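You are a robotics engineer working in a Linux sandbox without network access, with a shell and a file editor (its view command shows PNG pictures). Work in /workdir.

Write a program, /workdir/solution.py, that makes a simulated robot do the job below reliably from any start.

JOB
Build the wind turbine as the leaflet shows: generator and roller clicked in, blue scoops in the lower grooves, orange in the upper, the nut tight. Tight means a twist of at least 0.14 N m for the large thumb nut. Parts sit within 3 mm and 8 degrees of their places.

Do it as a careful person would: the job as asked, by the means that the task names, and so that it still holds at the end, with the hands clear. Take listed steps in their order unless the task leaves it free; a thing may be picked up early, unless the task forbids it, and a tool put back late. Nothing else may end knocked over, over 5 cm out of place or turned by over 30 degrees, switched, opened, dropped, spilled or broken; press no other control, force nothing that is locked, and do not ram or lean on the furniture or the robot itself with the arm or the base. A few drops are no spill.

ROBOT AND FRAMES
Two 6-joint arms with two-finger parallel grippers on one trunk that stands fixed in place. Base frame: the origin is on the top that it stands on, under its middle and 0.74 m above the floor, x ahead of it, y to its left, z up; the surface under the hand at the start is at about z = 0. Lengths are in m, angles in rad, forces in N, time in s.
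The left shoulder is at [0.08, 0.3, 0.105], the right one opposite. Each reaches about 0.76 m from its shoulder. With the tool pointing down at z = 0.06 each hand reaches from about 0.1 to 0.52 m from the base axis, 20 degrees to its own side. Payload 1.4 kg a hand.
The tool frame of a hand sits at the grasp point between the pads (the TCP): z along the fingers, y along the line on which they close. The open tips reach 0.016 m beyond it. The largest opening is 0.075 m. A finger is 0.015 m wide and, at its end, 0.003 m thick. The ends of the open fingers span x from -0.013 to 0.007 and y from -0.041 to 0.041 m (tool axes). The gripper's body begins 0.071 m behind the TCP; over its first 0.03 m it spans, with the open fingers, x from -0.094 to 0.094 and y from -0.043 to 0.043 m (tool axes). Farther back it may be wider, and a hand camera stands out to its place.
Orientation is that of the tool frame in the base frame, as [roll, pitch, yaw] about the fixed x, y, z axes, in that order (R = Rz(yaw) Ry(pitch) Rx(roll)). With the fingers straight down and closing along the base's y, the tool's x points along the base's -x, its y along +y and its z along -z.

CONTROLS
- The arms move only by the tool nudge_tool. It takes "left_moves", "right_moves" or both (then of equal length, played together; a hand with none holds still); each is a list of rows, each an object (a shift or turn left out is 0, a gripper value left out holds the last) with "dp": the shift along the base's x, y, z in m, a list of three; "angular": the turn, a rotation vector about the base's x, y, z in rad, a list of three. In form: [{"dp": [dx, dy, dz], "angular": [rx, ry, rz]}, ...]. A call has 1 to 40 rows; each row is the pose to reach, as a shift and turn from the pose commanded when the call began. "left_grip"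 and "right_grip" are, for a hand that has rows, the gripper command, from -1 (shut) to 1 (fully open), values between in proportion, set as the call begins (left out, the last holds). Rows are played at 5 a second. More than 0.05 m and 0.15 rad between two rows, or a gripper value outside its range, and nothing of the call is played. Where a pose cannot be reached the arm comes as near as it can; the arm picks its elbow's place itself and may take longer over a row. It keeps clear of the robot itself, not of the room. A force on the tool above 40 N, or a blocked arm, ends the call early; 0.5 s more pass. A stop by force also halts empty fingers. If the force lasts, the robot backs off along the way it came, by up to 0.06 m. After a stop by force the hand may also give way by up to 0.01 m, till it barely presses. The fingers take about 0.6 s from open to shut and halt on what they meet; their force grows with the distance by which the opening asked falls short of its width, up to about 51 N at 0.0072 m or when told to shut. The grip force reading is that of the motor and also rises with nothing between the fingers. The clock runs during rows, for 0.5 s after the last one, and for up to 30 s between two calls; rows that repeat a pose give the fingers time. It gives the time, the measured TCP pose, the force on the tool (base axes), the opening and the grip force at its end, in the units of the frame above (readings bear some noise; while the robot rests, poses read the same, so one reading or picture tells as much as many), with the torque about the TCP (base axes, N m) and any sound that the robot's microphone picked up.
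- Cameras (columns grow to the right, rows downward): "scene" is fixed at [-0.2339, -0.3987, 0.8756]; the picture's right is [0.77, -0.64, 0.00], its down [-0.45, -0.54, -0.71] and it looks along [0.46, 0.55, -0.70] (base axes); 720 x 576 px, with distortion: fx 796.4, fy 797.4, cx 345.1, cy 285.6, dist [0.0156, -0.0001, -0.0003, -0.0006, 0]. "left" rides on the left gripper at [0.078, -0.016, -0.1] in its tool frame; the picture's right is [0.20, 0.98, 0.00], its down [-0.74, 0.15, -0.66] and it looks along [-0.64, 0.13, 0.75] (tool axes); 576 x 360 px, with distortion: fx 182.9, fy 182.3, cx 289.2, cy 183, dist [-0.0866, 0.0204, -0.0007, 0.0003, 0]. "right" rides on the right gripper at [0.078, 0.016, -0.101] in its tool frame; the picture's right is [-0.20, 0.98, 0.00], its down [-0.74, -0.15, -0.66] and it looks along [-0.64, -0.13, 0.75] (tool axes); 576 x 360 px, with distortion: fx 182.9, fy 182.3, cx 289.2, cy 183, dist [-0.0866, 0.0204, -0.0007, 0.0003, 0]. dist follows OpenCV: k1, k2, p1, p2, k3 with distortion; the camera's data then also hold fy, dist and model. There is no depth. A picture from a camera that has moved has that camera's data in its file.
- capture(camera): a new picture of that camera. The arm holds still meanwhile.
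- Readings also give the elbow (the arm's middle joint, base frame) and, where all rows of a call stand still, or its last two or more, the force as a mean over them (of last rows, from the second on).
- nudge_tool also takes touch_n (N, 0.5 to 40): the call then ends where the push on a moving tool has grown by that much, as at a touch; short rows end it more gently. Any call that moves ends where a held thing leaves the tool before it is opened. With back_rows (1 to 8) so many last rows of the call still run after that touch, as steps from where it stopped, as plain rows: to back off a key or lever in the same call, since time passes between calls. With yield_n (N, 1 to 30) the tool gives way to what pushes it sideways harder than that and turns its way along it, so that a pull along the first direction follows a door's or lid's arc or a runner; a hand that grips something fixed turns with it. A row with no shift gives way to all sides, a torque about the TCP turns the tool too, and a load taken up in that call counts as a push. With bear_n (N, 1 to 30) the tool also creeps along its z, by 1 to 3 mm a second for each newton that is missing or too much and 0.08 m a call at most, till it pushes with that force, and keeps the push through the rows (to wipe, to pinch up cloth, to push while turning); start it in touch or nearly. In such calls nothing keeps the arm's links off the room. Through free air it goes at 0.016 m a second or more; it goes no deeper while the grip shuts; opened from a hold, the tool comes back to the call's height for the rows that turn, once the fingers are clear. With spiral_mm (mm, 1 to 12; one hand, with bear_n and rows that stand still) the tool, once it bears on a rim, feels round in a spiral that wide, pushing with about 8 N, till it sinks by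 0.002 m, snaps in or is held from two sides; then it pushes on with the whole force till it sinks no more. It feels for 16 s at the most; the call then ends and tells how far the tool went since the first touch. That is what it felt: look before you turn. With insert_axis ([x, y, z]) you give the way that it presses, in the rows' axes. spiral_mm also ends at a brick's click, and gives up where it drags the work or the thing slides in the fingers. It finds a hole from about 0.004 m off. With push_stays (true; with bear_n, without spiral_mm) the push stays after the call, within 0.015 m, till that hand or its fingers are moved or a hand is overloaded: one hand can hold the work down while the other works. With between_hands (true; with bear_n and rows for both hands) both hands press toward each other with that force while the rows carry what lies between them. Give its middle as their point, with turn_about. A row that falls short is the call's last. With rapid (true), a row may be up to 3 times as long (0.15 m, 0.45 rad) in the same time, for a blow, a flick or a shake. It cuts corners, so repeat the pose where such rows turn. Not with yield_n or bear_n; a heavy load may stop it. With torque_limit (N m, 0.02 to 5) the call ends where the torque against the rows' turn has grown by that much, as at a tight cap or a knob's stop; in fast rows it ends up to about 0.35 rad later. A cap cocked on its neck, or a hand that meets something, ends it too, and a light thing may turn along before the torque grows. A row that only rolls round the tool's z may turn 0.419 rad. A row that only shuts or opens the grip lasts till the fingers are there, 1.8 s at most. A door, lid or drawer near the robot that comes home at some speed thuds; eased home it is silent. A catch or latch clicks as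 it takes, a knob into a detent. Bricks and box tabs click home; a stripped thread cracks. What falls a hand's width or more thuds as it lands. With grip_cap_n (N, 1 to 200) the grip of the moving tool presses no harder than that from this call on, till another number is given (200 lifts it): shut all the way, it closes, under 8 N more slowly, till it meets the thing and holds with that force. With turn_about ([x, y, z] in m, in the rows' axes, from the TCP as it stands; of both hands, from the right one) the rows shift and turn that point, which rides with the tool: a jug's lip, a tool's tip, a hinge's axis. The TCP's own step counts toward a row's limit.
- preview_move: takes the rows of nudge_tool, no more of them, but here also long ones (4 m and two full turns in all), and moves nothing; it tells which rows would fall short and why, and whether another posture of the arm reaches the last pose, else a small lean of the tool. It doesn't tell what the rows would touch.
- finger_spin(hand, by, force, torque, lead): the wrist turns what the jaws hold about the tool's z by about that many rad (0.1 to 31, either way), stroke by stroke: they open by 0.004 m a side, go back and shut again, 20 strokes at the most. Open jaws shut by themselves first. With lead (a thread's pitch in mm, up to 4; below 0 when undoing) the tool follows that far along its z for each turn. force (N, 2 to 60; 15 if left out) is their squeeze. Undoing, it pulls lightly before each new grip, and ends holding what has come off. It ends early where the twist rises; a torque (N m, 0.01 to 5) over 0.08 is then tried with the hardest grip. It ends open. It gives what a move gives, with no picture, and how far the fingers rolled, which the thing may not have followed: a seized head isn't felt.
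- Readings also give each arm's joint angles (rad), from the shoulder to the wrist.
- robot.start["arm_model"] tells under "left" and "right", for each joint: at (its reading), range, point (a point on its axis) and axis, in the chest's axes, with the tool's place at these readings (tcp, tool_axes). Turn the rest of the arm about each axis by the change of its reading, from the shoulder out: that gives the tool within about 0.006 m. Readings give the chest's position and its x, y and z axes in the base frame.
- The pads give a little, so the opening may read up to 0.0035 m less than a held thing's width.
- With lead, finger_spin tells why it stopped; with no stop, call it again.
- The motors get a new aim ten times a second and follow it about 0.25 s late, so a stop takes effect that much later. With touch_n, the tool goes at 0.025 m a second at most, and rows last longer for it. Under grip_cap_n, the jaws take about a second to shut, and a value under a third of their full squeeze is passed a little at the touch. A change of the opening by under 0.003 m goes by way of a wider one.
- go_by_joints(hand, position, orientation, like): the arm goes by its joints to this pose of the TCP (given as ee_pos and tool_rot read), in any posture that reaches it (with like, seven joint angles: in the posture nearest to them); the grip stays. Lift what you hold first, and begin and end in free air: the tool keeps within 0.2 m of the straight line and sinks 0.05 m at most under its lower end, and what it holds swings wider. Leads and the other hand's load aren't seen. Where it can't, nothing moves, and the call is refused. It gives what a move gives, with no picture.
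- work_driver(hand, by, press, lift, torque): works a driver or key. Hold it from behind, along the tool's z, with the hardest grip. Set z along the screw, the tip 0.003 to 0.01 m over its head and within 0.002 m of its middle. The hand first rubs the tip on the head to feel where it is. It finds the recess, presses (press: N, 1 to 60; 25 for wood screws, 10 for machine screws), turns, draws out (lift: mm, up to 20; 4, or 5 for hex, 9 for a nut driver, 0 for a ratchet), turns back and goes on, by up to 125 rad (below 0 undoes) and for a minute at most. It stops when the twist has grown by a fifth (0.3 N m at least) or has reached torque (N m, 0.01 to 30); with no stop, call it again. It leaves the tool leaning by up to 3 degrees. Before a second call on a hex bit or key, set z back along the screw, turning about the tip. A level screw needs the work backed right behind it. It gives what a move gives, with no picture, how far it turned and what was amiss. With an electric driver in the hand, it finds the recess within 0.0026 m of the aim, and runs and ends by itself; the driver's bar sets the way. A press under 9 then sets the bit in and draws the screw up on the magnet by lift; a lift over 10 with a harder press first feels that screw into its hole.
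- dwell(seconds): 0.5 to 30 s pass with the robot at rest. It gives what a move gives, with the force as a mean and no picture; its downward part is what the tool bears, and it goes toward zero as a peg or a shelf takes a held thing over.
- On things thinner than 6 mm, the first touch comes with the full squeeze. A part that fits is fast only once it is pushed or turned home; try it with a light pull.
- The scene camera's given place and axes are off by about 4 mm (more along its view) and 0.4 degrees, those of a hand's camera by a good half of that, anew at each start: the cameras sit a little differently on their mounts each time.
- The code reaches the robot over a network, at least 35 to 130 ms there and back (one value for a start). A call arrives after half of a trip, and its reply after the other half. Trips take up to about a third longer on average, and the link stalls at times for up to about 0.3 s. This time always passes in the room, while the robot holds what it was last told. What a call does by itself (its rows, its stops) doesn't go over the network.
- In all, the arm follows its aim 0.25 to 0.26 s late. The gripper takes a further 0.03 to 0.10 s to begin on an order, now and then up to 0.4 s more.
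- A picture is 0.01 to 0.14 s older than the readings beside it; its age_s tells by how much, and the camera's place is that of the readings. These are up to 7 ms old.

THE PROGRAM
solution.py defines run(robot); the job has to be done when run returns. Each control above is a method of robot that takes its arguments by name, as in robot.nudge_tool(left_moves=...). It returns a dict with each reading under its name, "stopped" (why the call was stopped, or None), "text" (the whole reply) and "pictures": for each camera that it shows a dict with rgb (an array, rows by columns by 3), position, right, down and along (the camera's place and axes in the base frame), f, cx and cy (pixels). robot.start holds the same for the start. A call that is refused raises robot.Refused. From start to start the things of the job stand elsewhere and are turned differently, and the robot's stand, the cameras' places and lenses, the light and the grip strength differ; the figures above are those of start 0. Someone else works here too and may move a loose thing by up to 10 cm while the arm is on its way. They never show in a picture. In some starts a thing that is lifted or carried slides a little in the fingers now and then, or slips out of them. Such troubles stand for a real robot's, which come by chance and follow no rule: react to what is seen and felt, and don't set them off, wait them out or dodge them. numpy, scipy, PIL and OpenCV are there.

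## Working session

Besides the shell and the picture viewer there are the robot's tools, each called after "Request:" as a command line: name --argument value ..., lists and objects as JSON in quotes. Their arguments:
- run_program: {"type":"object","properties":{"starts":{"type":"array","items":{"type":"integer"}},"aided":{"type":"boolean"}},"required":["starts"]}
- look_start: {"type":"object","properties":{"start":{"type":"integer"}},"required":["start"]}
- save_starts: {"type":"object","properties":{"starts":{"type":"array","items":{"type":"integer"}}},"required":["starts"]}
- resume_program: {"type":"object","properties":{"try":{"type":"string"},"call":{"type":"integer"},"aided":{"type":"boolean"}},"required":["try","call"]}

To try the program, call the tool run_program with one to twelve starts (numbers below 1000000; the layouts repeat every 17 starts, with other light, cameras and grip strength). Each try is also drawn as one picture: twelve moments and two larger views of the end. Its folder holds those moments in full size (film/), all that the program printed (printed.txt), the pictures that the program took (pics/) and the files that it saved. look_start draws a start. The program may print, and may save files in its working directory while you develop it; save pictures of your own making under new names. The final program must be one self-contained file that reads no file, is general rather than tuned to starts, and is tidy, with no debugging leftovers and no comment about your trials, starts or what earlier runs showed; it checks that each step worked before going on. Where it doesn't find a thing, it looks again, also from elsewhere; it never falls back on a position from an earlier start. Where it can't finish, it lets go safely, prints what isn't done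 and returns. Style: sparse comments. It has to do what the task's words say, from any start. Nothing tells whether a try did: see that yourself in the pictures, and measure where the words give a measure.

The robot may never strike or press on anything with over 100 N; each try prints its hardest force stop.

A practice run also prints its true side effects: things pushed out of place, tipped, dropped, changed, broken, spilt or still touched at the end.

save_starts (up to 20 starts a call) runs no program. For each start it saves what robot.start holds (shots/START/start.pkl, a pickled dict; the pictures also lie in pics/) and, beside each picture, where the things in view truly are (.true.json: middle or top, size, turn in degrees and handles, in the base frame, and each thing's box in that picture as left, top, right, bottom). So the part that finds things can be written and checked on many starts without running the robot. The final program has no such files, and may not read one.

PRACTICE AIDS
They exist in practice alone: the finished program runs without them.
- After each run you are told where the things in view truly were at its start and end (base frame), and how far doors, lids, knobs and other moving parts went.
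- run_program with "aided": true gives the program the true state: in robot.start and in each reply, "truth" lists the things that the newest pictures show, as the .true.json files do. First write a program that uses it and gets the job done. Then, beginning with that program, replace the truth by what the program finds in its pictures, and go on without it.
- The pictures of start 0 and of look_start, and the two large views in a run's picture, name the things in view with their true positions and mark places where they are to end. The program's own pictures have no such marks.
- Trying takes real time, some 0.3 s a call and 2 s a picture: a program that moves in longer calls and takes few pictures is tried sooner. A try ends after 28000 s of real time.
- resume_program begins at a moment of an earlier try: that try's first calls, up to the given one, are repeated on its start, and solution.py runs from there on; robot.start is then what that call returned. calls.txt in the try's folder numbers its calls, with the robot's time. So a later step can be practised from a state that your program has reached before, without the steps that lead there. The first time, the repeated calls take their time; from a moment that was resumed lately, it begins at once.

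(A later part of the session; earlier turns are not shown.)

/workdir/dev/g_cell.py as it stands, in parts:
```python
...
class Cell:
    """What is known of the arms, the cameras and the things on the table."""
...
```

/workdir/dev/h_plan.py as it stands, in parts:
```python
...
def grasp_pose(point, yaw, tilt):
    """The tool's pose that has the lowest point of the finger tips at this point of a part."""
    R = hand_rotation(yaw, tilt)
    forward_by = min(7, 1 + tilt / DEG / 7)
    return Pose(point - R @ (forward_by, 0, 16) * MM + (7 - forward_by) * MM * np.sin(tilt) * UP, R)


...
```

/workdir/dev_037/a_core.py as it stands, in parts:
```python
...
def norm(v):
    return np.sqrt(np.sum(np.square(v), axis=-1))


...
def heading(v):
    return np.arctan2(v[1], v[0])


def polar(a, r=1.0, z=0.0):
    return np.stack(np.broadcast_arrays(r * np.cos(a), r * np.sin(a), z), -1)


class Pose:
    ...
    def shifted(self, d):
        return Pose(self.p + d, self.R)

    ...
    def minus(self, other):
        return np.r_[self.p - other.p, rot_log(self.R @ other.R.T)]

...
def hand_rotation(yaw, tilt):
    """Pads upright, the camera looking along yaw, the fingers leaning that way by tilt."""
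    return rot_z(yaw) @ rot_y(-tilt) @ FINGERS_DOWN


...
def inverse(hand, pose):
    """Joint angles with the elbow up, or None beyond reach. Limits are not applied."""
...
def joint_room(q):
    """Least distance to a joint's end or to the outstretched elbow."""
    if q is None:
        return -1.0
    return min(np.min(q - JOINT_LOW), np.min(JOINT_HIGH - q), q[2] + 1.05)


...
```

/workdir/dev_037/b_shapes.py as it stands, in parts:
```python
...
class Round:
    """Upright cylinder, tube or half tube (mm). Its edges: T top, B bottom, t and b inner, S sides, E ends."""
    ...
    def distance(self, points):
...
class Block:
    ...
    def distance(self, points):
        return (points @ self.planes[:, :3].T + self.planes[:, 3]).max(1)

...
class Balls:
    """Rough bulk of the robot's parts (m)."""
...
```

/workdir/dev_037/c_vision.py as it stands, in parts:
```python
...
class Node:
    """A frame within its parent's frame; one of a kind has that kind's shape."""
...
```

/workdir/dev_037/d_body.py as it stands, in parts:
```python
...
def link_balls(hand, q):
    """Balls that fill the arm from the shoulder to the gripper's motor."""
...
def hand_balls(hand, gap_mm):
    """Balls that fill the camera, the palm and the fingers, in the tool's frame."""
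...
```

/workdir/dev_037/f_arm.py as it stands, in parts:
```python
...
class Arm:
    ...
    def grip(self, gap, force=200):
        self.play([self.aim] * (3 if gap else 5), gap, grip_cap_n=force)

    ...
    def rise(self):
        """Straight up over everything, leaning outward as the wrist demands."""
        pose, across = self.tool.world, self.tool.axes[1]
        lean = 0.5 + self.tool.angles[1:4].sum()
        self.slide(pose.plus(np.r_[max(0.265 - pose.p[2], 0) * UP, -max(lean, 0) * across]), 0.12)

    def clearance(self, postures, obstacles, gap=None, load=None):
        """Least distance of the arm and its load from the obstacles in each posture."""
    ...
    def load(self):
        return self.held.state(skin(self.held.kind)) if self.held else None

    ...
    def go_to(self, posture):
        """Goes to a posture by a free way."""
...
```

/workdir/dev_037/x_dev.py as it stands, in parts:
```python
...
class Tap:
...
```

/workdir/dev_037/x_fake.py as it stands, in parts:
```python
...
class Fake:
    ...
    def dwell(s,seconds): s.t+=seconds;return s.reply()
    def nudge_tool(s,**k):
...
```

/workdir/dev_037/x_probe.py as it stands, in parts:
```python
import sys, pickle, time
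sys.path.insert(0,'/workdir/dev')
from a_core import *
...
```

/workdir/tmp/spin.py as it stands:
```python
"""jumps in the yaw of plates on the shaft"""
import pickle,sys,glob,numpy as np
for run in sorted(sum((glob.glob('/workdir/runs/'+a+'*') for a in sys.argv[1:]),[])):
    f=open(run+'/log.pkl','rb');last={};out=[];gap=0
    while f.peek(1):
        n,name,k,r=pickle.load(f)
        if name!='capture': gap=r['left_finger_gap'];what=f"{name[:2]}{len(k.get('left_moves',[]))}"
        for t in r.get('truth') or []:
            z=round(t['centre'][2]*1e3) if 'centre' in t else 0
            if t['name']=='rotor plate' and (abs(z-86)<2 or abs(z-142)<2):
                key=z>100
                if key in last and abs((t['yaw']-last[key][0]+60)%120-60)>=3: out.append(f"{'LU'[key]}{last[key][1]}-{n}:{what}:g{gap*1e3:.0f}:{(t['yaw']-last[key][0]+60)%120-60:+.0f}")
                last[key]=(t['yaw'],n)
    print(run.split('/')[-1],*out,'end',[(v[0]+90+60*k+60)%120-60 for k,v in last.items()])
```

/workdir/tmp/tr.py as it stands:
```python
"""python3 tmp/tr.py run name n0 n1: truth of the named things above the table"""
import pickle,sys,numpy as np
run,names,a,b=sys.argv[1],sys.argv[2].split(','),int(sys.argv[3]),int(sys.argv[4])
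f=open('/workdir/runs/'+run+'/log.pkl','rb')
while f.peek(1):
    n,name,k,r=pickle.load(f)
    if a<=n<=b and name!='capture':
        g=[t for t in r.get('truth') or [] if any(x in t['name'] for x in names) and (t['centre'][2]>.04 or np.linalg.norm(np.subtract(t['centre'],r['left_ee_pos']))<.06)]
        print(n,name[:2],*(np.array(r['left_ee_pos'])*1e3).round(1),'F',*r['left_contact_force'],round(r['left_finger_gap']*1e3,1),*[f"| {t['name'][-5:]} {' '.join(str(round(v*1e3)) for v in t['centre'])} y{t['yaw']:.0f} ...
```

View /workdir/tmp/a.png

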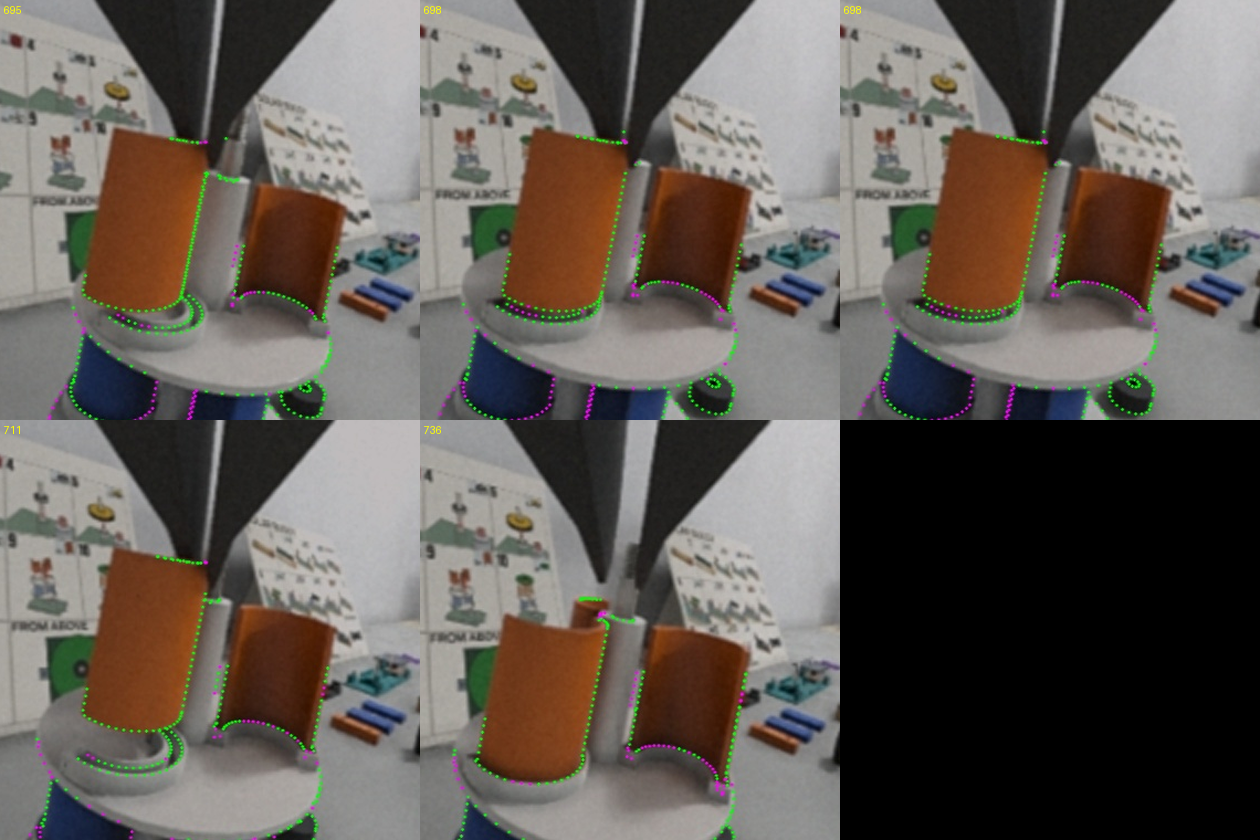

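```bash
cd /workdir && python3 tmp/spin.py 036 035; python3 tmp/tr.py 037_start3 plate,blue 346 353 | cut -c1-200;  python3 tmp/tr.py 037_start13 plate,orange 563 569 | cut -c1-200; python3 tmp/tr.py 037_start31 plate,blue 312 318 | cut -c1-200; cat > solution.py <<'E'
import numpy as np
def show(r,tag):
    g=[t for t in r.get('truth') or [] if ('plate' in t['name'] or 'scoop' in t['name']) and np.linalg.norm(np.subtract(t['centre'],r['left_ee_pos']))<.055]
    print(tag,r['left_contact_force'],r['left_finger_gap'],r['left_grip_force'],*[f"| {t['name'][-5:]} {' '.join(str(round(v*1e3)) for v in t['centre'])} y{t['yaw']:.0f} t{t['tilt']}" for t in g])
def run(robot):
    Z=[{'dp':[0,0,0]}]
    show(robot.start,'start')
    for c in (8,2):
        show(robot.nudge_tool(left_moves=Z*2,left_grip=-1,grip_cap_n=c),c)
    show(robot.nudge_tool(left_moves=Z*3,left_grip=2*10/75-1),'open')
    show(robot.dwell(seconds=1),'wait')
E
```

```text
035_start1 end []
035_start4 end [-2.0, -2.0]
035_start5 L295-296:nu3:g10:-4 end [-5.0, 2.0]
035_start6 end [-3.0, 0.0]
036_start1 end [-1.0, -1.0]
036_start10 end []
036_start11 L373-374:nu40:g4:+3 end [5.0, 1.0]
036_start12 U521-522:nu3:g9:-5 end [-1.0, -6.0]
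036_start13 end []
036_start14 end [2.0, -1.0]
036_start15 U585-586:nu3:g10:-6 end [14.0, -4.0]
036_start16 L267-268:nu3:g10:-4 end [3.0, 0.0]
036_start3 L318-319:go0:g3:-3 end [-3.0]
036_start7 end [1.0, 1.0]
036_start8 U491-492:nu4:g4:+20 U655-656:nu3:g10:-7 end [-1.0, 17.0]
036_start9 end [-1.0, 0.0]
346 go 312.7 45.9 121.4 F 2.0 -1.4 1.7 3.8 | plate 295 25 86 y148 t0 | scoop 317 46 88 y27 t1 | scoop 265 33 87 y147 t0
347 go 313.1 45.7 120.9 F -0.7 0.1 1.7 3.8 | plate 295 25 86 y148 t0 | scoop 317 46 88 y27 t1 | scoop 265 33 87 y147 t0
348 go 312.4 45.6 120.0 F 3.3 -1.8 5.7 3.8 | plate 295 25 86 y148 t0 | scoop 317 46 87 y27 t1 | scoop 265 33 87 y147 t0
349 go 312.1 45.3 119.8 F 2.0 0.9 6.6 3.8 | plate 295 25 86 y148 t0 | scoop 317 46 87 y27 t1 | scoop 265 33 87 y147 t0
350 go 312.2 45.4 119.5 F 4.0 0.6 8.7 3.8 | plate 295 25 86 y148 t1 | scoop 317 46 87 y27 t0 | scoop 265 33 87 y147 t1
351 go 311.9 45.2 120.0 F 4.0 1.2 2.2 3.8 | plate 295 25 86 y148 t1 | scoop 317 46 87 y27 t0 | scoop 265 33 87 y147 t1
352 nu 311.7 44.4 118.6 F 1.7 -0.1 0.1 9.5 | plate 295 25 86 y140 t0 | scoop 319 44 87 y19 t3 | scoop 266 37 87 y140 t0
353 nu 311.5 44.5 140.6 F -4.0 2.3 -3.8 9.5 | plate 295 25 86 y140 t0 | scoop 320 43 87 y20 t0 | scoop 266 37 87 y140 t0
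563 go 326.8 151.5 172.6 F 2.0 -2.2 3.0 3.8 | plate 345 175 86 y-91 t0 | plate 345 175 141 y89 t0 | scoop 324 153 143 y-151 t0
564 go 326.8 152.0 171.5 F 3.2 -2.9 5.9 3.8 | plate 345 175 86 y-91 t0 | plate 345 175 142 y89 t0 | scoop 323 153 142 y-151 t0
565 go 326.7 152.1 171.4 F 2.6 -4.1 6.8 3.8 | plate 345 175 86 y-91 t0 | plate 345 175 142 y89 t0 | scoop 323 153 142 y-151 t0
566 go 326.6 151.8 171.1 F 2.7 -2.5 8.1 3.8 | plate 345 175 86 y-91 t0 | plate 345 175 142 y89 t1 | scoop 324 153 142 y-151 t1
567 go 326.7 151.8 171.1 F 2.5 -3.0 7.1 3.8 | plate 345 175 86 y-91 t0 | plate 345 175 142 y89 t1 | scoop 324 153 142 y-151 t1
568 nu 327.1 151.5 169.9 F -2.3 1.6 0.4 9.6 | plate 345 175 86 y-91 t0 | plate 345 175 141 y85 t0 | scoop 322 154 143 y-154 t2
569 nu 327.2 152.3 192.6 F -4.1 3.6 -4.6 9.6 | plate 345 175 86 y-91 t0 | plate 345 175 142 y85 t0 | scoop 322 155 143 y-154 t0
312 go 313.3 159.5 117.8 F 5.0 -1.7 3.4 4.1 | scoop 304 95 87 y-89 t0 | scoop 315 148 87 y30 t1 | plate 295 125 86 y-89 t0
313 go 313.2 159.5 117.6 F 5.6 -2.6 4.8 4.1 | scoop 304 95 87 y-89 t0 | scoop 315 148 87 y30 t1 | plate 295 125 86 y-89 t0
314 go 313.5 159.8 117.6 F 0.6 -0.7 2.7 4.1 | scoop 304 95 87 y-89 t0 | scoop 315 148 87 y30 t1 | plate 295 125 86 y-89 t0
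315 go 313.4 159.8 117.3 F 4.1 -1.8 9.1 3.8 | scoop 304 95 87 y-89 t0 | scoop 315 148 87 y30 t1 | plate 295 125 86 y-89 t0
316 go 313.1 159.5 117.6 F 1.8 -0.9 2.4 3.8 | scoop 304 95 87 y-89 t0 | scoop 315 148 87 y30 t1 | plate 295 125 86 y-89 t0
317 nu 313.6 160.3 117.3 F -2.8 0.8 -0.7 10.0 | scoop 306 95 87 y-85 t0 | scoop 314 149 87 y36 t0 | plate 295 125 86 y-85 t0
318 nu 313.5 160.7 139.8 F -5.5 2.7 -3.9 10.0 | scoop 306 95 87 y-85 t0 | scoop 314 149 87 y36 t0 | plate 295 125 86 y-85 t0
```

Request:
resume_program --try "037_start26" --call 732 --aided true

```text
start 26: the program ran to its end; ended at 907 s after 4 calls; force stops 0; side effects: turbine scoop12 is still touched; picture: runs/038_start26/film.png
truly, at the start (base frame, m): ball bearing middle [0.045, -0.144, 0.004], turned -17.0 degrees; drive wheel middle [0.301, 0.207, 0.007], turned 81.0 degrees; rotor plate middle [0.201, -0.018, 0.028], turned -133.0 degrees; blue scoop middle [0.184, -0.154, 0.026], turned -151.0 degrees; blue scoop middle [0.43, 0.15, 0.026], turned 175.0 degrees; blue scoop middle [0.371, -0.174, 0.026], turned -178.0 degrees; rotor plate middle [0.471, 0.041, 0.028], turned -95.0 degrees; orange scoop middle [0.255, -0.19, 0.026], turned -43.0 degrees; orange scoop middle [0.431, -0.159, 0.026], turned -163.0 degrees; orange scoop middle [0.324, -0.267, 0.026], turned 76.0 degrees; rotor disc middle [0.462, 0.359, 0.007], turned 175.0 degrees; generator middle [0.203, 0.192, 0.018], turned -117.0 degrees; drive roller middle [0.447, -0.216, 0.006], turned 164.0 degrees; large thumb nut middle [0.355, -0.078, 0.008], turned 43.0 degrees; bumper middle [0.395, -0.305, 0.007], turned -90.0 degrees; axle keeper middle [0.395, -0.36, 0.005], turned -90.0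 degrees
truly, at the end (base frame, m): drive wheel middle [0.345, 0.075, 0.051], turned 35.0 degrees; rotor plate middle [0.345, 0.075, 0.141], turned -158.0 degrees; blue scoop middle [0.354, 0.045, 0.086], turned -93.0 degrees; blue scoop middle [0.315, 0.083, 0.086], turned 148.0 degrees; rotor plate middle [0.345, 0.075, 0.086], turned -91.0 degrees; orange scoop middle [0.374, 0.064, 0.142], turned -37.0 degrees; orange scoop middle [0.32, 0.055, 0.142], turned -158.0 degrees; orange scoop middle [0.339, 0.105, 0.143], turned 82.0 degrees; rotor disc middle [0.462, 0.359, 0.007], turned 175.0 degrees; generator middle [0.345, 0.04, 0.034], turned -165.0 degrees; wheel axle middle [0.285, -0.41, 0.022], turned -90.0 degrees; wheel axle middle [0.285, -0.33, 0.022], turned -90.0 degrees; turbine leaflet middle [0.651, 0.069, 0.133], turned -89.0 degrees; axle keeper middle [0.395, -0.42, 0.005], turned -90.0 degrees; axle keeper middle [0.395, -0.36, 0.005], turned -90.0 degrees; buggy chassis middle [0.455, -0.61, 0.028], turned -90.0 degrees
start [-4.7, 2.6, -3.0] 0.0038 29.3 | plate 345 75 142 y-150 t1 | scoop 336 104 142 y90 t1
8 [-4.7, 1.1, -0.8] 0.0042 8.0 | plate 345 75 142 y-150 t1 | scoop 337 104 142 y90 t0
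2 [-4.5, 2.2, -1.2] 0.0043 6.2 | plate 345 75 142 y-150 t1 | scoop 337 104 142 y90 t0
open [-0.3, 0.7, -0.4] 0.0103 0.1 | plate 345 75 141 y-158 t0 | scoop 339 105 143 y82 t2
wait [-0.2, 0.0, -0.2] 0.0103 0.0 | plate 345 75 141 y-158 t0 | scoop 339 105 143 y82 t2
```

Request:
resume_program --try "037_start3" --call 351 --aided true

```text
start 3: the program ran to its end; ended at 462 s after 4 calls; force stops 0; side effects: none; picture: runs/039_start3/film.png
truly, at the start (base frame, m): ball bearing middle [0.404, -0.166, 0.004], turned -41.0 degrees; drive wheel middle [0.229, 0.172, 0.007], turned 137.0 degrees; rotor plate middle [0.365, 0.173, 0.028], turned 131.0 degrees; blue scoop middle [0.087, 0.132, 0.026], turned 87.0 degrees; blue scoop middle [0.163, -0.138, 0.026], turned 25.0 degrees; blue scoop middle [0.256, -0.133, 0.026], turned -145.0 degrees; rotor plate middle [0.429, 0.001, 0.028], turned 94.0 degrees; orange scoop middle [0.375, -0.102, 0.026], turned -122.0 degrees; orange scoop middle [0.094, -0.032, 0.026], turned -33.0 degrees; orange scoop middle [0.38, -0.264, 0.026], turned -168.0 degrees; rotor disc middle [0.247, 0.341, 0.007], turned 22.0 degrees; generator middle [0.484, -0.263, 0.018], turned 86.0 degrees; drive roller middle [0.155, -0.065, 0.006], turned 120.0 degrees; large thumb nut middle [0.32, -0.121, 0.008], turned 35.0 degrees; solar battery middle [0.421, -0.368, 0.011], turned 90.0 degrees; bumper middle [0.345, -0.355, 0.007], turned -90.0 degrees
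truly, at the end (base frame, m): rotor plate middle [0.295, 0.025, 0.086], turned 147.0 degrees; blue scoop middle [0.087, 0.132, 0.026], turned 87.0 degrees; blue scoop middle [0.317, 0.046, 0.087], turned 27.0 degrees; blue scoop middle [0.265, 0.033, 0.087], turned 147.0 degrees; rotor plate middle [0.429, 0.001, 0.028], turned 94.0 degrees; orange scoop middle [0.375, -0.102, 0.026], turned -122.0 degrees; orange scoop middle [0.094, -0.032, 0.026], turned -33.0 degrees; orange scoop middle [0.38, -0.264, 0.026], turned -168.0 degrees; rotor disc middle [0.247, 0.341, 0.007], turned 22.0 degrees; generator middle [0.295, -0.01, 0.034], turned -166.0 degrees; large thumb nut middle [0.32, -0.121, 0.008], turned 35.0 degrees; wheel axle middle [0.235, -0.46, 0.022], turned -90.0 degrees; wheel axle middle [0.235, -0.38, 0.022], turned -90.0 degrees; turbine leaflet middle [0.595, 0.064, 0.133], turned -90.0 degrees; axle keeper middle [0.345, -0.47, 0.005], turned -90.0 degrees; buggy chassis middle [0.405, -0.66, 0.028], turned -90.0 degrees
start [4.2, 1.3, 3.1] 0.0038 30.2 | plate 295 25 86 y148 t1 | scoop 317 46 87 y27 t0
8 [-5.3, 4.0, 0.1] 0.0041 11.4 | plate 295 25 86 y147 t0 | scoop 317 46 87 y27 t0
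2 [-2.0, 3.3, 1.7] 0.0042 6.1 | plate 295 25 86 y147 t0 | scoop 317 46 87 y27 t1
open [-3.4, 1.6, -0.2] 0.0102 0.0 | plate 295 25 86 y147 t0 | scoop 317 46 87 y27 t0
wait [-3.6, 2.0, -0.5] 0.0102 0.0 | plate 295 25 86 y147 t0 | scoop 317 46 87 y27 t0
```

```bash
cd /workdir && cat > solution.py <<'E'
import sys
sys.path.insert(0, '/workdir/dev')
from x_dev import *
def run(robot):
    cell=Cell(Tap(robot));arm=cell.arms[0];arm.rise();out=[]
    arm.calibrated=True
    arm.go_to(inverse('left',Pose((.11,.1,.1),hand_rotation(-1.4,.1))));arm.grip(.038)
    rng=np.random.default_rng(0);T=[Node(Pose(),None,'trunk')]
    while len(out)<260:
        p=polar(rng.uniform(.3,1.3),rng.uniform(.07,.11),rng.choice([.001,.02]));P=grasp_pose(p,rng.uniform(-np.pi,np.pi),rng.choice([0,10,25,35,45])*DEG);q=inverse('left',P)
        if joint_room(q)<.05: continue
        c=arm.clearance([q],T,.038)[0]
        if c<0: continue
        st=[x.minus(arm.aim) for x in (P.shifted(polar(heading(p),.03,.02)),P)]
        r=robot.preview_move(left_moves=[{'dp':s[:3].tolist(),'angular':s[3:].tolist()} for s in st]);out.append((P.p,P.R,c,r['text']))
    pickle.dump(out,open('probe.pkl','wb'))
    for t in list({o[3] for o in out})[:5]: print(repr(t))
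    print(r.keys())
E
```

```text
(no output)
```

Request:
run_program --starts '[2]' --aided true

```text
start 2: the program ran to its end; ended at 19 s after 263 calls; force stops 0; side effects: none; picture: runs/040_start2/film.png
truly, at the start (base frame, m): ball bearing middle [0.453, 0.048, 0.004], turned -138.0 degrees; drive wheel middle [0.301, 0.447, 0.007], turned 47.0 degrees; rotor plate middle [0.43, 0.562, 0.028], turned 43.0 degrees; blue scoop middle [0.215, 0.33, 0.026], turned -89.0 degrees; blue scoop middle [0.299, 0.136, 0.026], turned -77.0 degrees; blue scoop middle [0.243, 0.107, 0.026], turned 19.0 degrees; rotor plate middle [0.447, 0.313, 0.028], turned 71.0 degrees; orange scoop middle [0.186, 0.186, 0.026], turned -130.0 degrees; orange scoop middle [0.356, 0.008, 0.026], turned 7.0 degrees; orange scoop middle [0.225, -0.073, 0.026], turned -73.0 degrees; rotor disc middle [0.148, 0.512, 0.007], turned -154.0 degrees; generator middle [0.386, 0.423, 0.018], turned 70.0 degrees; drive roller middle [0.235, 0.19, 0.006], turned -129.0 degrees; large thumb nut middle [0.392, 0.088, 0.008], turned -149.0 degrees; axle keeper middle [0.395, -0.22, 0.005], turned -90.0 degrees; buggy chassis middle [0.455, -0.41, 0.028], turned -90.0 degrees
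truly, at the end (base frame, m): ball bearing middle [0.453, 0.048, 0.004], turned -138.0 degrees; drive wheel middle [0.301, 0.447, 0.007], turned 47.0 degrees; rotor plate middle [0.43, 0.562, 0.028], turned 43.0 degrees; blue scoop middle [0.215, 0.33, 0.026], turned -89.0 degrees; blue scoop middle [0.299, 0.136, 0.026], turned -77.0 degrees; blue scoop middle [0.243, 0.107, 0.026], turned 19.0 degrees; rotor plate middle [0.447, 0.313, 0.028], turned 71.0 degrees; orange scoop middle [0.186, 0.186, 0.026], turned -130.0 degrees; orange scoop middle [0.356, 0.008, 0.026], turned 7.0 degrees; orange scoop middle [0.225, -0.073, 0.026], turned -73.0 degrees; rotor disc middle [0.148, 0.512, 0.007], turned -154.0 degrees; generator middle [0.386, 0.423, 0.018], turned 70.0 degrees; drive roller middle [0.235, 0.19, 0.006], turned -129.0 degrees; large thumb nut middle [0.392, 0.088, 0.008], turned -149.0 degrees; axle keeper middle [0.395, -0.22, 0.005], turned -90.0 degrees; buggy chassis middle [0.455, -0.41, 0.028], turned -90.0 degrees
"left hand would fall short: row 1 (row 1: the arm would meet the robot's body; short by 0.018 m and 0.175 rad; another posture of the arm reaches the last pose)"
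"left hand would fall short: row 1, 2 (row 1: the arm would meet the robot's body; short by 0.041 m and 0.332 rad; no clear posture reaches the last pose from here; it does with the tool turned by [0.227, 0.07, -0.105] rad about the base axes)"
"left hand would fall short: row 1 (row 1: the arm would meet the robot's body; short by 0.009 m and 0.105 rad; another posture of the arm reaches the last pose)"
"left hand would fall short: row 2 (row 2: the arm would meet the robot's body; short by 0.004 m and 0.0 rad; no clear posture reaches the last pose from here; it does with the tool turned by [-0.122, 0.14, -0.192] rad about the base axes)"
"left hand would fall short: row 1 (row 1: the arm would meet the robot's body; short by 0.014 m and 0.105 rad; another posture of the arm reaches the last pose)"
dict_keys(['stopped', 'text', 'every row is in reach', 'truth', 'pictures'])
```

```bash
cd /workdir/tmp/f && cat > ../t45.py <<'E'
import sys;sys.path.insert(0,'/workdir/tmp')
from t32 import *
O=pickle.load(open('/workdir/runs/040_start2/probe.pkl','rb'))
bad=np.array(['no clear posture' in o[3] for o in O]);C=np.array([o[2] for o in O])
print(collections.Counter(o[3][:25]+o[3].split(';')[-1][:25] for o in O).most_common(6))
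for a in range(0,30,2): m=(C>=a*MM)&(C<(a+2)*MM);print(a,m.sum(),bad[m].sum())
c,r=hand_balls('left',38)
def cl(solids):
    out=[]
    for p,R,_,_ in O:
        P=Pose(p,R);lc,lr=link_balls('left',inverse('left',P));pts=np.vstack([P(c),lc[3:]]);rr=np.r_[r,lr[3:]]
        out.append(min((s.distance(pts)-rr).min() for s in solids))
    return np.array(out)
res=[]
for r0 in (45,53,60,65):
  for h0 in (20,30,45):
    for r1 in (30,42,50,56):
      for h1 in (60,75):
        for rb in (.02,.03,.04):
          d=cl([Round('unknown',r0,0,h0),Round('unknown',r1,h0,h1),Balls(np.linspace((0,0,.08),(-.16,0,.54),20),np.full(20,rb))]);th=np.sort(d[bad])[-2]
          res.append(((d[~bad]<th).sum(),r0,h0,r1,h1,rb,round(th*1e3,1)))
print(bad.sum(),*sorted(res)[:8],sep='\n')
E
timeout 500 python3 ../t45.py
```

```text
[('every row is in reachevery row is in reach', 218), ('left hand would fall shor it does with the tool tu', 28), ('left hand would fall shor another posture of the a', 13), ('left hand would fall shor no clear posture reaches', 1)]
0 17 5
2 19 9
4 22 5
6 21 0
8 26 2
10 26 3
12 68 5
14 5 0
16 11 0
18 13 0
20 6 0
22 10 0
24 5 0
26 0 0
28 2 0
29
(np.int64(215), 53, 30, 30, 60, 0.04, np.float64(27.7))
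(np.int64(215), 53, 30, 30, 75, 0.04, np.float64(27.7))
(np.int64(215), 53, 30, 42, 60, 0.04, np.float64(27.7))
(np.int64(215), 53, 30, 42, 75, 0.04, np.float64(27.7))
(np.int64(215), 53, 45, 30, 60, 0.04, np.float64(27.7))
(np.int64(215), 53, 45, 30, 75, 0.04, np.float64(27.7))
(np.int64(215), 53, 45, 42, 60, 0.04, np.float64(27.7))
(np.int64(215), 53, 45, 42, 75, 0.04, np.float64(27.7))
```

```bash
cd /workdir && for s in 33 26 8 15 2; do echo == $s; sed -n '/plan bearing/,/done bearing/p' runs/037_start$s/v.txt | grep -v "sink\|ODD\|let go" | cut -c1-130; done; cat tmp/sc.py
```

```text
== 33
plan bearing 1.9 left [206. 477.] tilt 45 arc 180 spot None
closed [ 0.75  0.55 -0.61] gap 20.8
[111] bearing lined off -0.6 0.2 166.9 | err -0.6 -0.8 -0 | foot 204 tilt 1 (0.4) | F -0.2 0.5 3.2
[121] bearing entered off 0.4 0.5 159.9 | err -0.6 0.5 -0.1 | foot 197 tilt 1 (0.5) | F -6.9 -4.4 0.5
[124] bearing lined off 1.5 0.4 167.5 | err -0.6 -0.6 -0.4 | foot 205 tilt 1 (1.4) | F -4.3 -1.5 -5.3
[131] bearing entered off -1.3 -0.6 158.9 | err -1.3 -0.6 0.9 | foot 195 tilt 2 (0.4) | F 3.7 2.8 3.9
[134] bearing lined off -0.3 -1 167.5 | err -0.3 0 -0.5 | foot 204 tilt 2 (0.4) | F -2.5 -3.7 -5.8
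[141] bearing entered off -1.6 -1.2 160.7 | err -0.6 -1.1 -0.3 | foot 197 tilt 3 (0.3) | F 3.7 2.3 4.7
[144] bearing lined off 0.5 1.4 167.8 | err -0.6 -0.6 -0.2 | foot 204 tilt 3 (0.3) | F -2.3 -2.4 -4.3
[150] bearing entered off -2.7 0 161.8 | err -0.6 -2 -0.2 | foot 198 tilt 3 (0.4) | F 2.9 2.9 4.5
[153] bearing lined off -1.1 -0.9 166.5 | err -1.1 -0.9 -0.5 | foot 203 tilt 3 (0.3) | F -2 0.1 -3.4
[164] bearing entered off 0.2 -0.4 159.3 | err -0.8 -0.4 -0.7 | foot 196 tilt 3 (0.2) | F -4.8 -2 1.1
[167] bearing lined off 2.1 -0.1 167.7 | err -0.9 -1.1 0.8 | foot 204 tilt 3 (0.2) | F -3.5 -2.4 -4.4
[174] bearing entered off -0.3 -1.8 161.1 | err -0.3 -0.7 0.1 | foot 196 tilt 4 (0.8) | F 3.1 2.8 4.4
[177] bearing lined off -2.5 -1.1 165.6 | err -1.5 -1 0.6 | foot 202 tilt 4 (0.5) | F 4.5 1.5 3.8
[187] bearing entered off 2.4 2.9 161.3 | err -0.6 -1.2 0.3 | foot 198 tilt 3 (0.8) | F -3.8 -2.5 -4.3
[190] bearing lined off -0.2 0.7 168.8 | err -1.2 -1.3 -0.2 | foot 205 tilt 3 (0.2) | F -1.4 1.2 -3.2
[197] bearing entered off -1.6 -1.5 160.9 | err -0.5 -0.4 -0 | foot 197 tilt 4 (1.0) | F 3.3 3.2 4
[200] bearing lined off 1.8 0.8 167.7 | err -1.2 -0.2 -0.3 | foot 204 tilt 4 (0.6) | F -3.2 -3 -4.6
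[211] bearing entered off 4.5 3.6 162.1 | err -1.5 -0.4 0.1 | foot 198 tilt 2 (0.7) | F -4.5 -3 -5.6
[214] bearing lined off -1.9 -2.8 166.7 | err -0.8 -0.8 0.7 | foot 202 tilt 3 (0.4) | F 1.8 1 -0.2
[228] bearing entered off -1.1 -1.2 151 | err -1 -1.1 -0 | foot 187 tilt 4 (1.3) | F 3 2.8 4.2
[229] bearing lowered off -1.1 -0.2 65.3 | err -1.1 -0.2 0.3 | foot 101 tilt 3 (0.2) | F 0.3 -0.6 3.5
[233] done bearing est -0 0 37.3 lean -0 0 | err -0 0 0.3 | z 37 45 yaw -120.0 tilt 0
== 26
plan bearing 1.6 left [  46. -145.] tilt 45 arc -36 spot None
closed [ 1.24 -0.93 -0.05] gap 20.6
[190] bearing lined off 0.5 -0 168.1 | err -1.5 1 0.1 | foot 205 tilt 0 (0.1) | F 3 -3.2 3.3
[204] bearing entered off -0.3 -0.1 160.1 | err -1.3 -0 0.1 | foot 197 tilt 1 (0.8) | F -4 3.8 -4.3
[207] bearing lined off 0.9 -1.1 167.1 | err -1 0.9 0.1 | foot 204 tilt 0 (0.1) | F -4.6 1.5 -5.5
[216] bearing entered off -0.4 0 159.9 | err -1.4 1 -1 | foot 197 tilt 1 (0.7) | F 1 -0.9 7.1
[219] bearing lined off -1.3 1.1 167.4 | err -1.3 0.2 0.4 | foot 204 tilt 1 (1.0) | F 0.5 -0.3 -0.9
[233] bearing entered off -0.4 0.5 159.3 | err -1.5 0.5 0.3 | foot 196 tilt 0 (1.9) | F -4.6 3.1 -5
[236] bearing lined off 1.6 0.4 168.4 | err -0.5 0.4 0.4 | foot 204 tilt 2 (1.4) | F -5.5 1.4 -4.2
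[246] bearing entered off 0.3 -0 160.2 | err -0.7 0 0.2 | foot 197 tilt 2 (0.8) | F 1.4 -0.1 6.9
[249] bearing lined off -0.7 -0.2 167.7 | err -0.8 -0.1 0.7 | foot 203 tilt 3 (0.9) | F -2.8 3.4 -4.8
[264] bearing entered off -0.8 0.3 150.7 | err -0.8 0.3 0.7 | foot 186 tilt 4 (0.6) | F 2.5 -2.4 3.7
[265] bearing lowered off -0.4 -0.2 66.6 | err -0.4 -0.2 0.7 | foot 102 tilt 4 (0.4) | F 0.4 -0.9 3
[269] done bearing est 0.1 0 37.4 lean 0 -0 | err 0.1 0 0.4 | z 37 45 yaw 62.0 tilt 0
== 8
plan bearing 1.6 left [473.  54.] tilt 45 arc 72 spot None
closed [ 1.92  0.09 -0.1 ] gap 20.9
[115] bearing lined off -0 1.3 167.3 | err -1 0.3 0.4 | foot 204 tilt 1 (0.2) | F 2 0.1 2.6
[126] bearing entered off -0.1 -0.6 160.2 | err -1.1 -0.6 0.3 | foot 197 tilt 1 (0.2) | F -6.6 2.3 -0.8
[129] bearing lined off 2.2 0.1 168.1 | err -0.8 0.1 0.1 | foot 204 tilt 1 (0.1) | F -3.2 1.2 -4.6
[136] bearing entered off -1.5 -0.3 159.4 | err -0.5 -0.3 0.4 | foot 196 tilt 1 (0.8) | F 3.6 0.9 3.9
[139] bearing lined off -1.7 0.4 166.5 | err -0.7 0.5 0.5 | foot 203 tilt 1 (0.8) | F 2.7 -2.2 3.9
[155] bearing entered off -0.7 0.6 151.2 | err -0.7 0.7 0.2 | foot 188 tilt 1 (0.9) | F 0.9 -1.5 3.6
[156] bearing lowered off -0.6 0.1 60 | err -0.6 0.2 0 | foot 97 tilt 1 (0.3) | F -0.3 1.3 2.8
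[160] done bearing est 0.1 -0 37.2 lean 0 -0 | err 0.1 -0 0.2 | z 37 45 yaw -180.0 tilt 0
== 15
plan bearing 1.8 left [298. 142.] tilt 45 arc 72 spot None
closed [-0.07 -0.33 -0.47] gap 20.8
  [134] found blue [250. 262.] (-0.4 5.2 -0 3.3)
[136] bearing lined off -0.6 -0.2 167.9 | err -0.6 -0.2 -0.1 | foot 205 tilt 0 (0.3) | F 1.1 -0.1 2.4
[151] bearing entered off 0.9 0.4 158.7 | err -0.2 0.4 -1.2 | foot 195 tilt 5 (0.7) | F -5.9 -0.9 1.3
[154] bearing lined off 1 0.6 168 | err 0.1 -0.4 -0 | foot 204 tilt 6 (0.3) | F -2.8 1.9 -5.4
[162] bearing entered off -0.7 -0.1 157.2 | err -0.6 -0.1 0.2 | foot 193 tilt 7 (1.4) | F 3.3 0.4 3.9
[165] bearing lined off -1.7 -0.9 169.9 | err -0.7 0.1 -0.1 | foot 206 tilt 6 (0.4) | F 0.7 -1.9 -0.5
[185] bearing entered off -0.7 -0.4 151.2 | err -0.7 -0.3 0.3 | foot 187 tilt 5 (0.7) | F 2.8 0 3.4
[186] bearing lowered off -0.4 0 62.8 | err -0.4 0 -0.2 | foot 99 tilt 5 (0.3) | F -0.4 0.2 3.1
[190] done bearing est 0 0.1 37.2 lean -0 0 | err 0 0.1 0.3 | z 37 45 yaw 89.0 tilt 0
== 2
plan bearing 1.6 left [454.  48.] tilt 45 arc 72 spot None
closed [ 0.44  0.02 -0.98] gap 21.1
[128] bearing lined off -0.8 -0 166.7 | err -0.8 -0 0.7 | foot 203 tilt 1 (0.2) | F 2.5 -0.5 3.3
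[140] bearing entered off 0.3 0.8 160 | err -0.7 0.8 0.1 | foot 197 tilt 1 (0.2) | F -5.6 -1.2 0.4
[143] bearing lined off 1.4 0.1 168.3 | err -0.5 0 0.3 | foot 205 tilt 0 (1.3) | F -2.8 2.2 -4.7
[152] bearing entered off 0.5 0.1 160.8 | err -0.4 0.1 0.8 | foot 197 tilt 0 (1.6) | F 0.2 0.5 5.9
[155] bearing lined off -2.9 -0.6 166.9 | err -0.8 0.4 0.9 | foot 203 tilt 1 (1.3) | F 2.6 -0.6 3.3
[171] bearing entered off -1.5 0.5 151.2 | err -1.3 0.5 1.2 | foot 187 tilt 1 (1.5) | F 3.1 -1.6 3.1
[172] bearing lowered off -0.5 -0.3 55.2 | err -0.5 -0.3 0.3 | foot 91 tilt 3 (0.2) | F -0.4 2.2 3.1
[176] done bearing est -0 -0.1 37 lean -0.2 -0 | err -0 -0.1 0 | z 37 45 yaw -116.0 tilt 0
import sys,glob,re,numpy as np
rows=[]
for f in sorted(sum((glob.glob(f'/workdir/runs/{a}*/v.txt') for a in sys.argv[2:]),[])):
    cur=None
    for l in open(f):
        m=re.match(r'plan (\w+) .* tilt (\d+) arc (-?\d+) spot None',l)
        if m:
            cur=dict(run=f.split('/')[-2].replace('start',''),kind=m[1],tilt=int(m[2]),arc=int(m[3]),n=0,seat='',slid='')
            if m[1] in sys.argv[1].split(','): rows.append(cur)
        if not cur: continue
        if l.startswith('closed'): cur['gap']=l.split()[-1]
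        if l.startswith('slid'): cur['slid']='slid'
        m=re.match(r'\[(\d+)\] \w+ lined .*err (.*) \| foot.*tilt (\d+)',l)
        if m and not cur['n']: cur['err']=m[2];cur['t']=m[3];cur['call']=m[1]
        if ' entered ' in l: cur['n']+=1
        m=re.match(r'.*done \w+ est (\S+) (\S+)',l)
        if m: cur['seat']=round(np.degrees(np.arctan2(float(m[2]),float(m[1])))/30)*30;cur=None
for r in sorted(rows,key=lambda r:(r['kind'],str(r['seat']),r['tilt'],r['arc'])):
    if r['n']: print(r['run'],r.get('call'),r['kind'][:3],r['seat'],'t',r['tilt'],'a',r['arc'],'g',r['gap'],'e',r.get('err'),'T',r.get('t'),'X'*(r['n']-1),r['slid'])
```

```bash
cd /workdir && cat > tmp/bias.py <<'E'
"""mean error (estimate - truth) of held parts along/across the pads, and true offsets of pecks"""
import sys,glob,re,pickle,collections,numpy as np
from scipy.spatial.transform import Rotation as Ro
np.set_printoptions(precision=1,suppress=True,linewidth=200)
E=collections.defaultdict(list);P=collections.defaultdict(list)
for run in sorted(sum((glob.glob(f'/workdir/runs/{a}*') for a in sys.argv[1:]),[])):
    f=open(run+'/log.pkl','rb');rot={}
    while f.peek(1):
        n,name,k,r=pickle.load(f);rot[n]=r.get('left_tool_rot') or rot.get(n-1)
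    cur=[]
    for l in open(run+'/v.txt'):
        if l.startswith('plan'): cur=[]
        m=re.match(r'\[(\d+)\] (\w+) (lined|entered) off (.*) \| err (.*) \| foot',l)
        if m:
            R=Ro.from_euler('xyz',rot[int(m[1])]).as_matrix();a=np.arctan2(R[1,0],R[0,0]);T=Ro.from_euler('z',-a).as_matrix()
            cur.append((m[3],T@np.array(m[4].split(),float),T@np.array(m[5].split(),float)))
        m=re.match(r'.*done (\w+) est',l)
        if m and cur:
            E[m[1]].append(np.mean([c[2] for c in cur[:2]],0));pk=[c for c in cur if c[0]=='entered']
            P[m[1]].append(len(pk));cur=[]
for k,v in E.items():
    v=np.array(v);print(k,len(v),'mean',v.mean(0).round(2).tolist(),'sd',v.std(0).round(2).tolist(),'pecks',sorted(collections.Counter(P[k]).items()))
    if k in('bearing','generator'): print(np.c_[v[:,:2],P[k]].T)
E
python3 tmp/bias.py 035 036 037
```

```text
generator 27 mean [-0.2, 0.14, -0.11] sd [0.49, 0.34, 0.37] pecks [(1, 22), (2, 4), (5, 1)]
[[ 0.2 -0.5 -0.1 -0.1 -0.3 -0.1  0.3  0.2  0.1 -0.4 -0.3 -0.5 -0.2 -0.1 -0.4 -2.  -0.5 -0.3 -0.2 -0.4  0.2 -0.4 -0.6 -0.5  0.6  0.9 -0.2]
 [ 0.2  0.   0.4 -0.2 -0.1 -0.4  0.3  0.1  0.4  0.1  0.2  0.2  0.5  0.1  0.1 -0.5  0.4  0.9 -0.3 -0.   0.8 -0.2 -0.3 -0.1  0.2  0.1  0.6]
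 [ 1.   1.   1.   1.   1.   1.   1.   1.   1.   1.   1.   1.   2.   1.   1.   2.   1.   5.   1.   2.   1.   1.   1.   2.   1.   1.   1. ]]
roller 27 mean [-0.07, 0.1, -0.6] sd [0.52, 0.23, 0.57] pecks [(1, 27)]
bearing 25 mean [0.24, 0.11, 0.11] sd [0.73, 0.35, 0.41] pecks [(1, 15), (2, 4), (3, 3), (5, 2), (10, 1)]
[[ 0.7 -0.3 -0.2 -0.   1.1 -0.   0.  -0.4  0.4  0.8 -1.1  0.1  2.2 -0.5  0.2  0.4  0.4  0.8  0.6 -0.7  1.4 -0.9 -0.2  0.6  1. ]
 [ 0.2  0.1  0.3  0.7  0.7 -0.   0.4  0.2  0.5 -0.  -0.6 -0.3  0.5  0.3 -0.2  0.3 -0.1 -0.3  0.1 -0.4  0.6 -0.2 -0.2 -0.2  0.4]
 [ 2.   1.   1.   2.   5.   1.   1.   1.   1.   2.   1.   1.   2.   1.   1.   1.   3.   3.   1.   1.   5.   1.   1.  10.   3. ]]
wheel 24 mean [-0.27, 0.01, 0.11] sd [0.26, 0.31, 0.32] pecks [(1, 24)]
plate 47 mean [0.33, 0.11, -0.15] sd [0.55, 0.37, 0.33] pecks [(1, 47)]
blue 71 mean [0.17, 0.05, 0.06] sd [0.61, 0.3, 0.59] pecks [(1, 66), (2, 3), (3, 2)]
orange 68 mean [-0.01, -0.02, -0.09] sd [0.55, 0.31, 0.35] pecks [(1, 66), (2, 2)]
disc 22 mean [-0.02, 0.04, 0.06] sd [0.26, 0.24, 0.25] pecks [(1, 22)]
nut 22 mean [-0.36, -0.23, 0.02] sd [0.54, 0.28, 0.28] pecks [(1, 22)]
```

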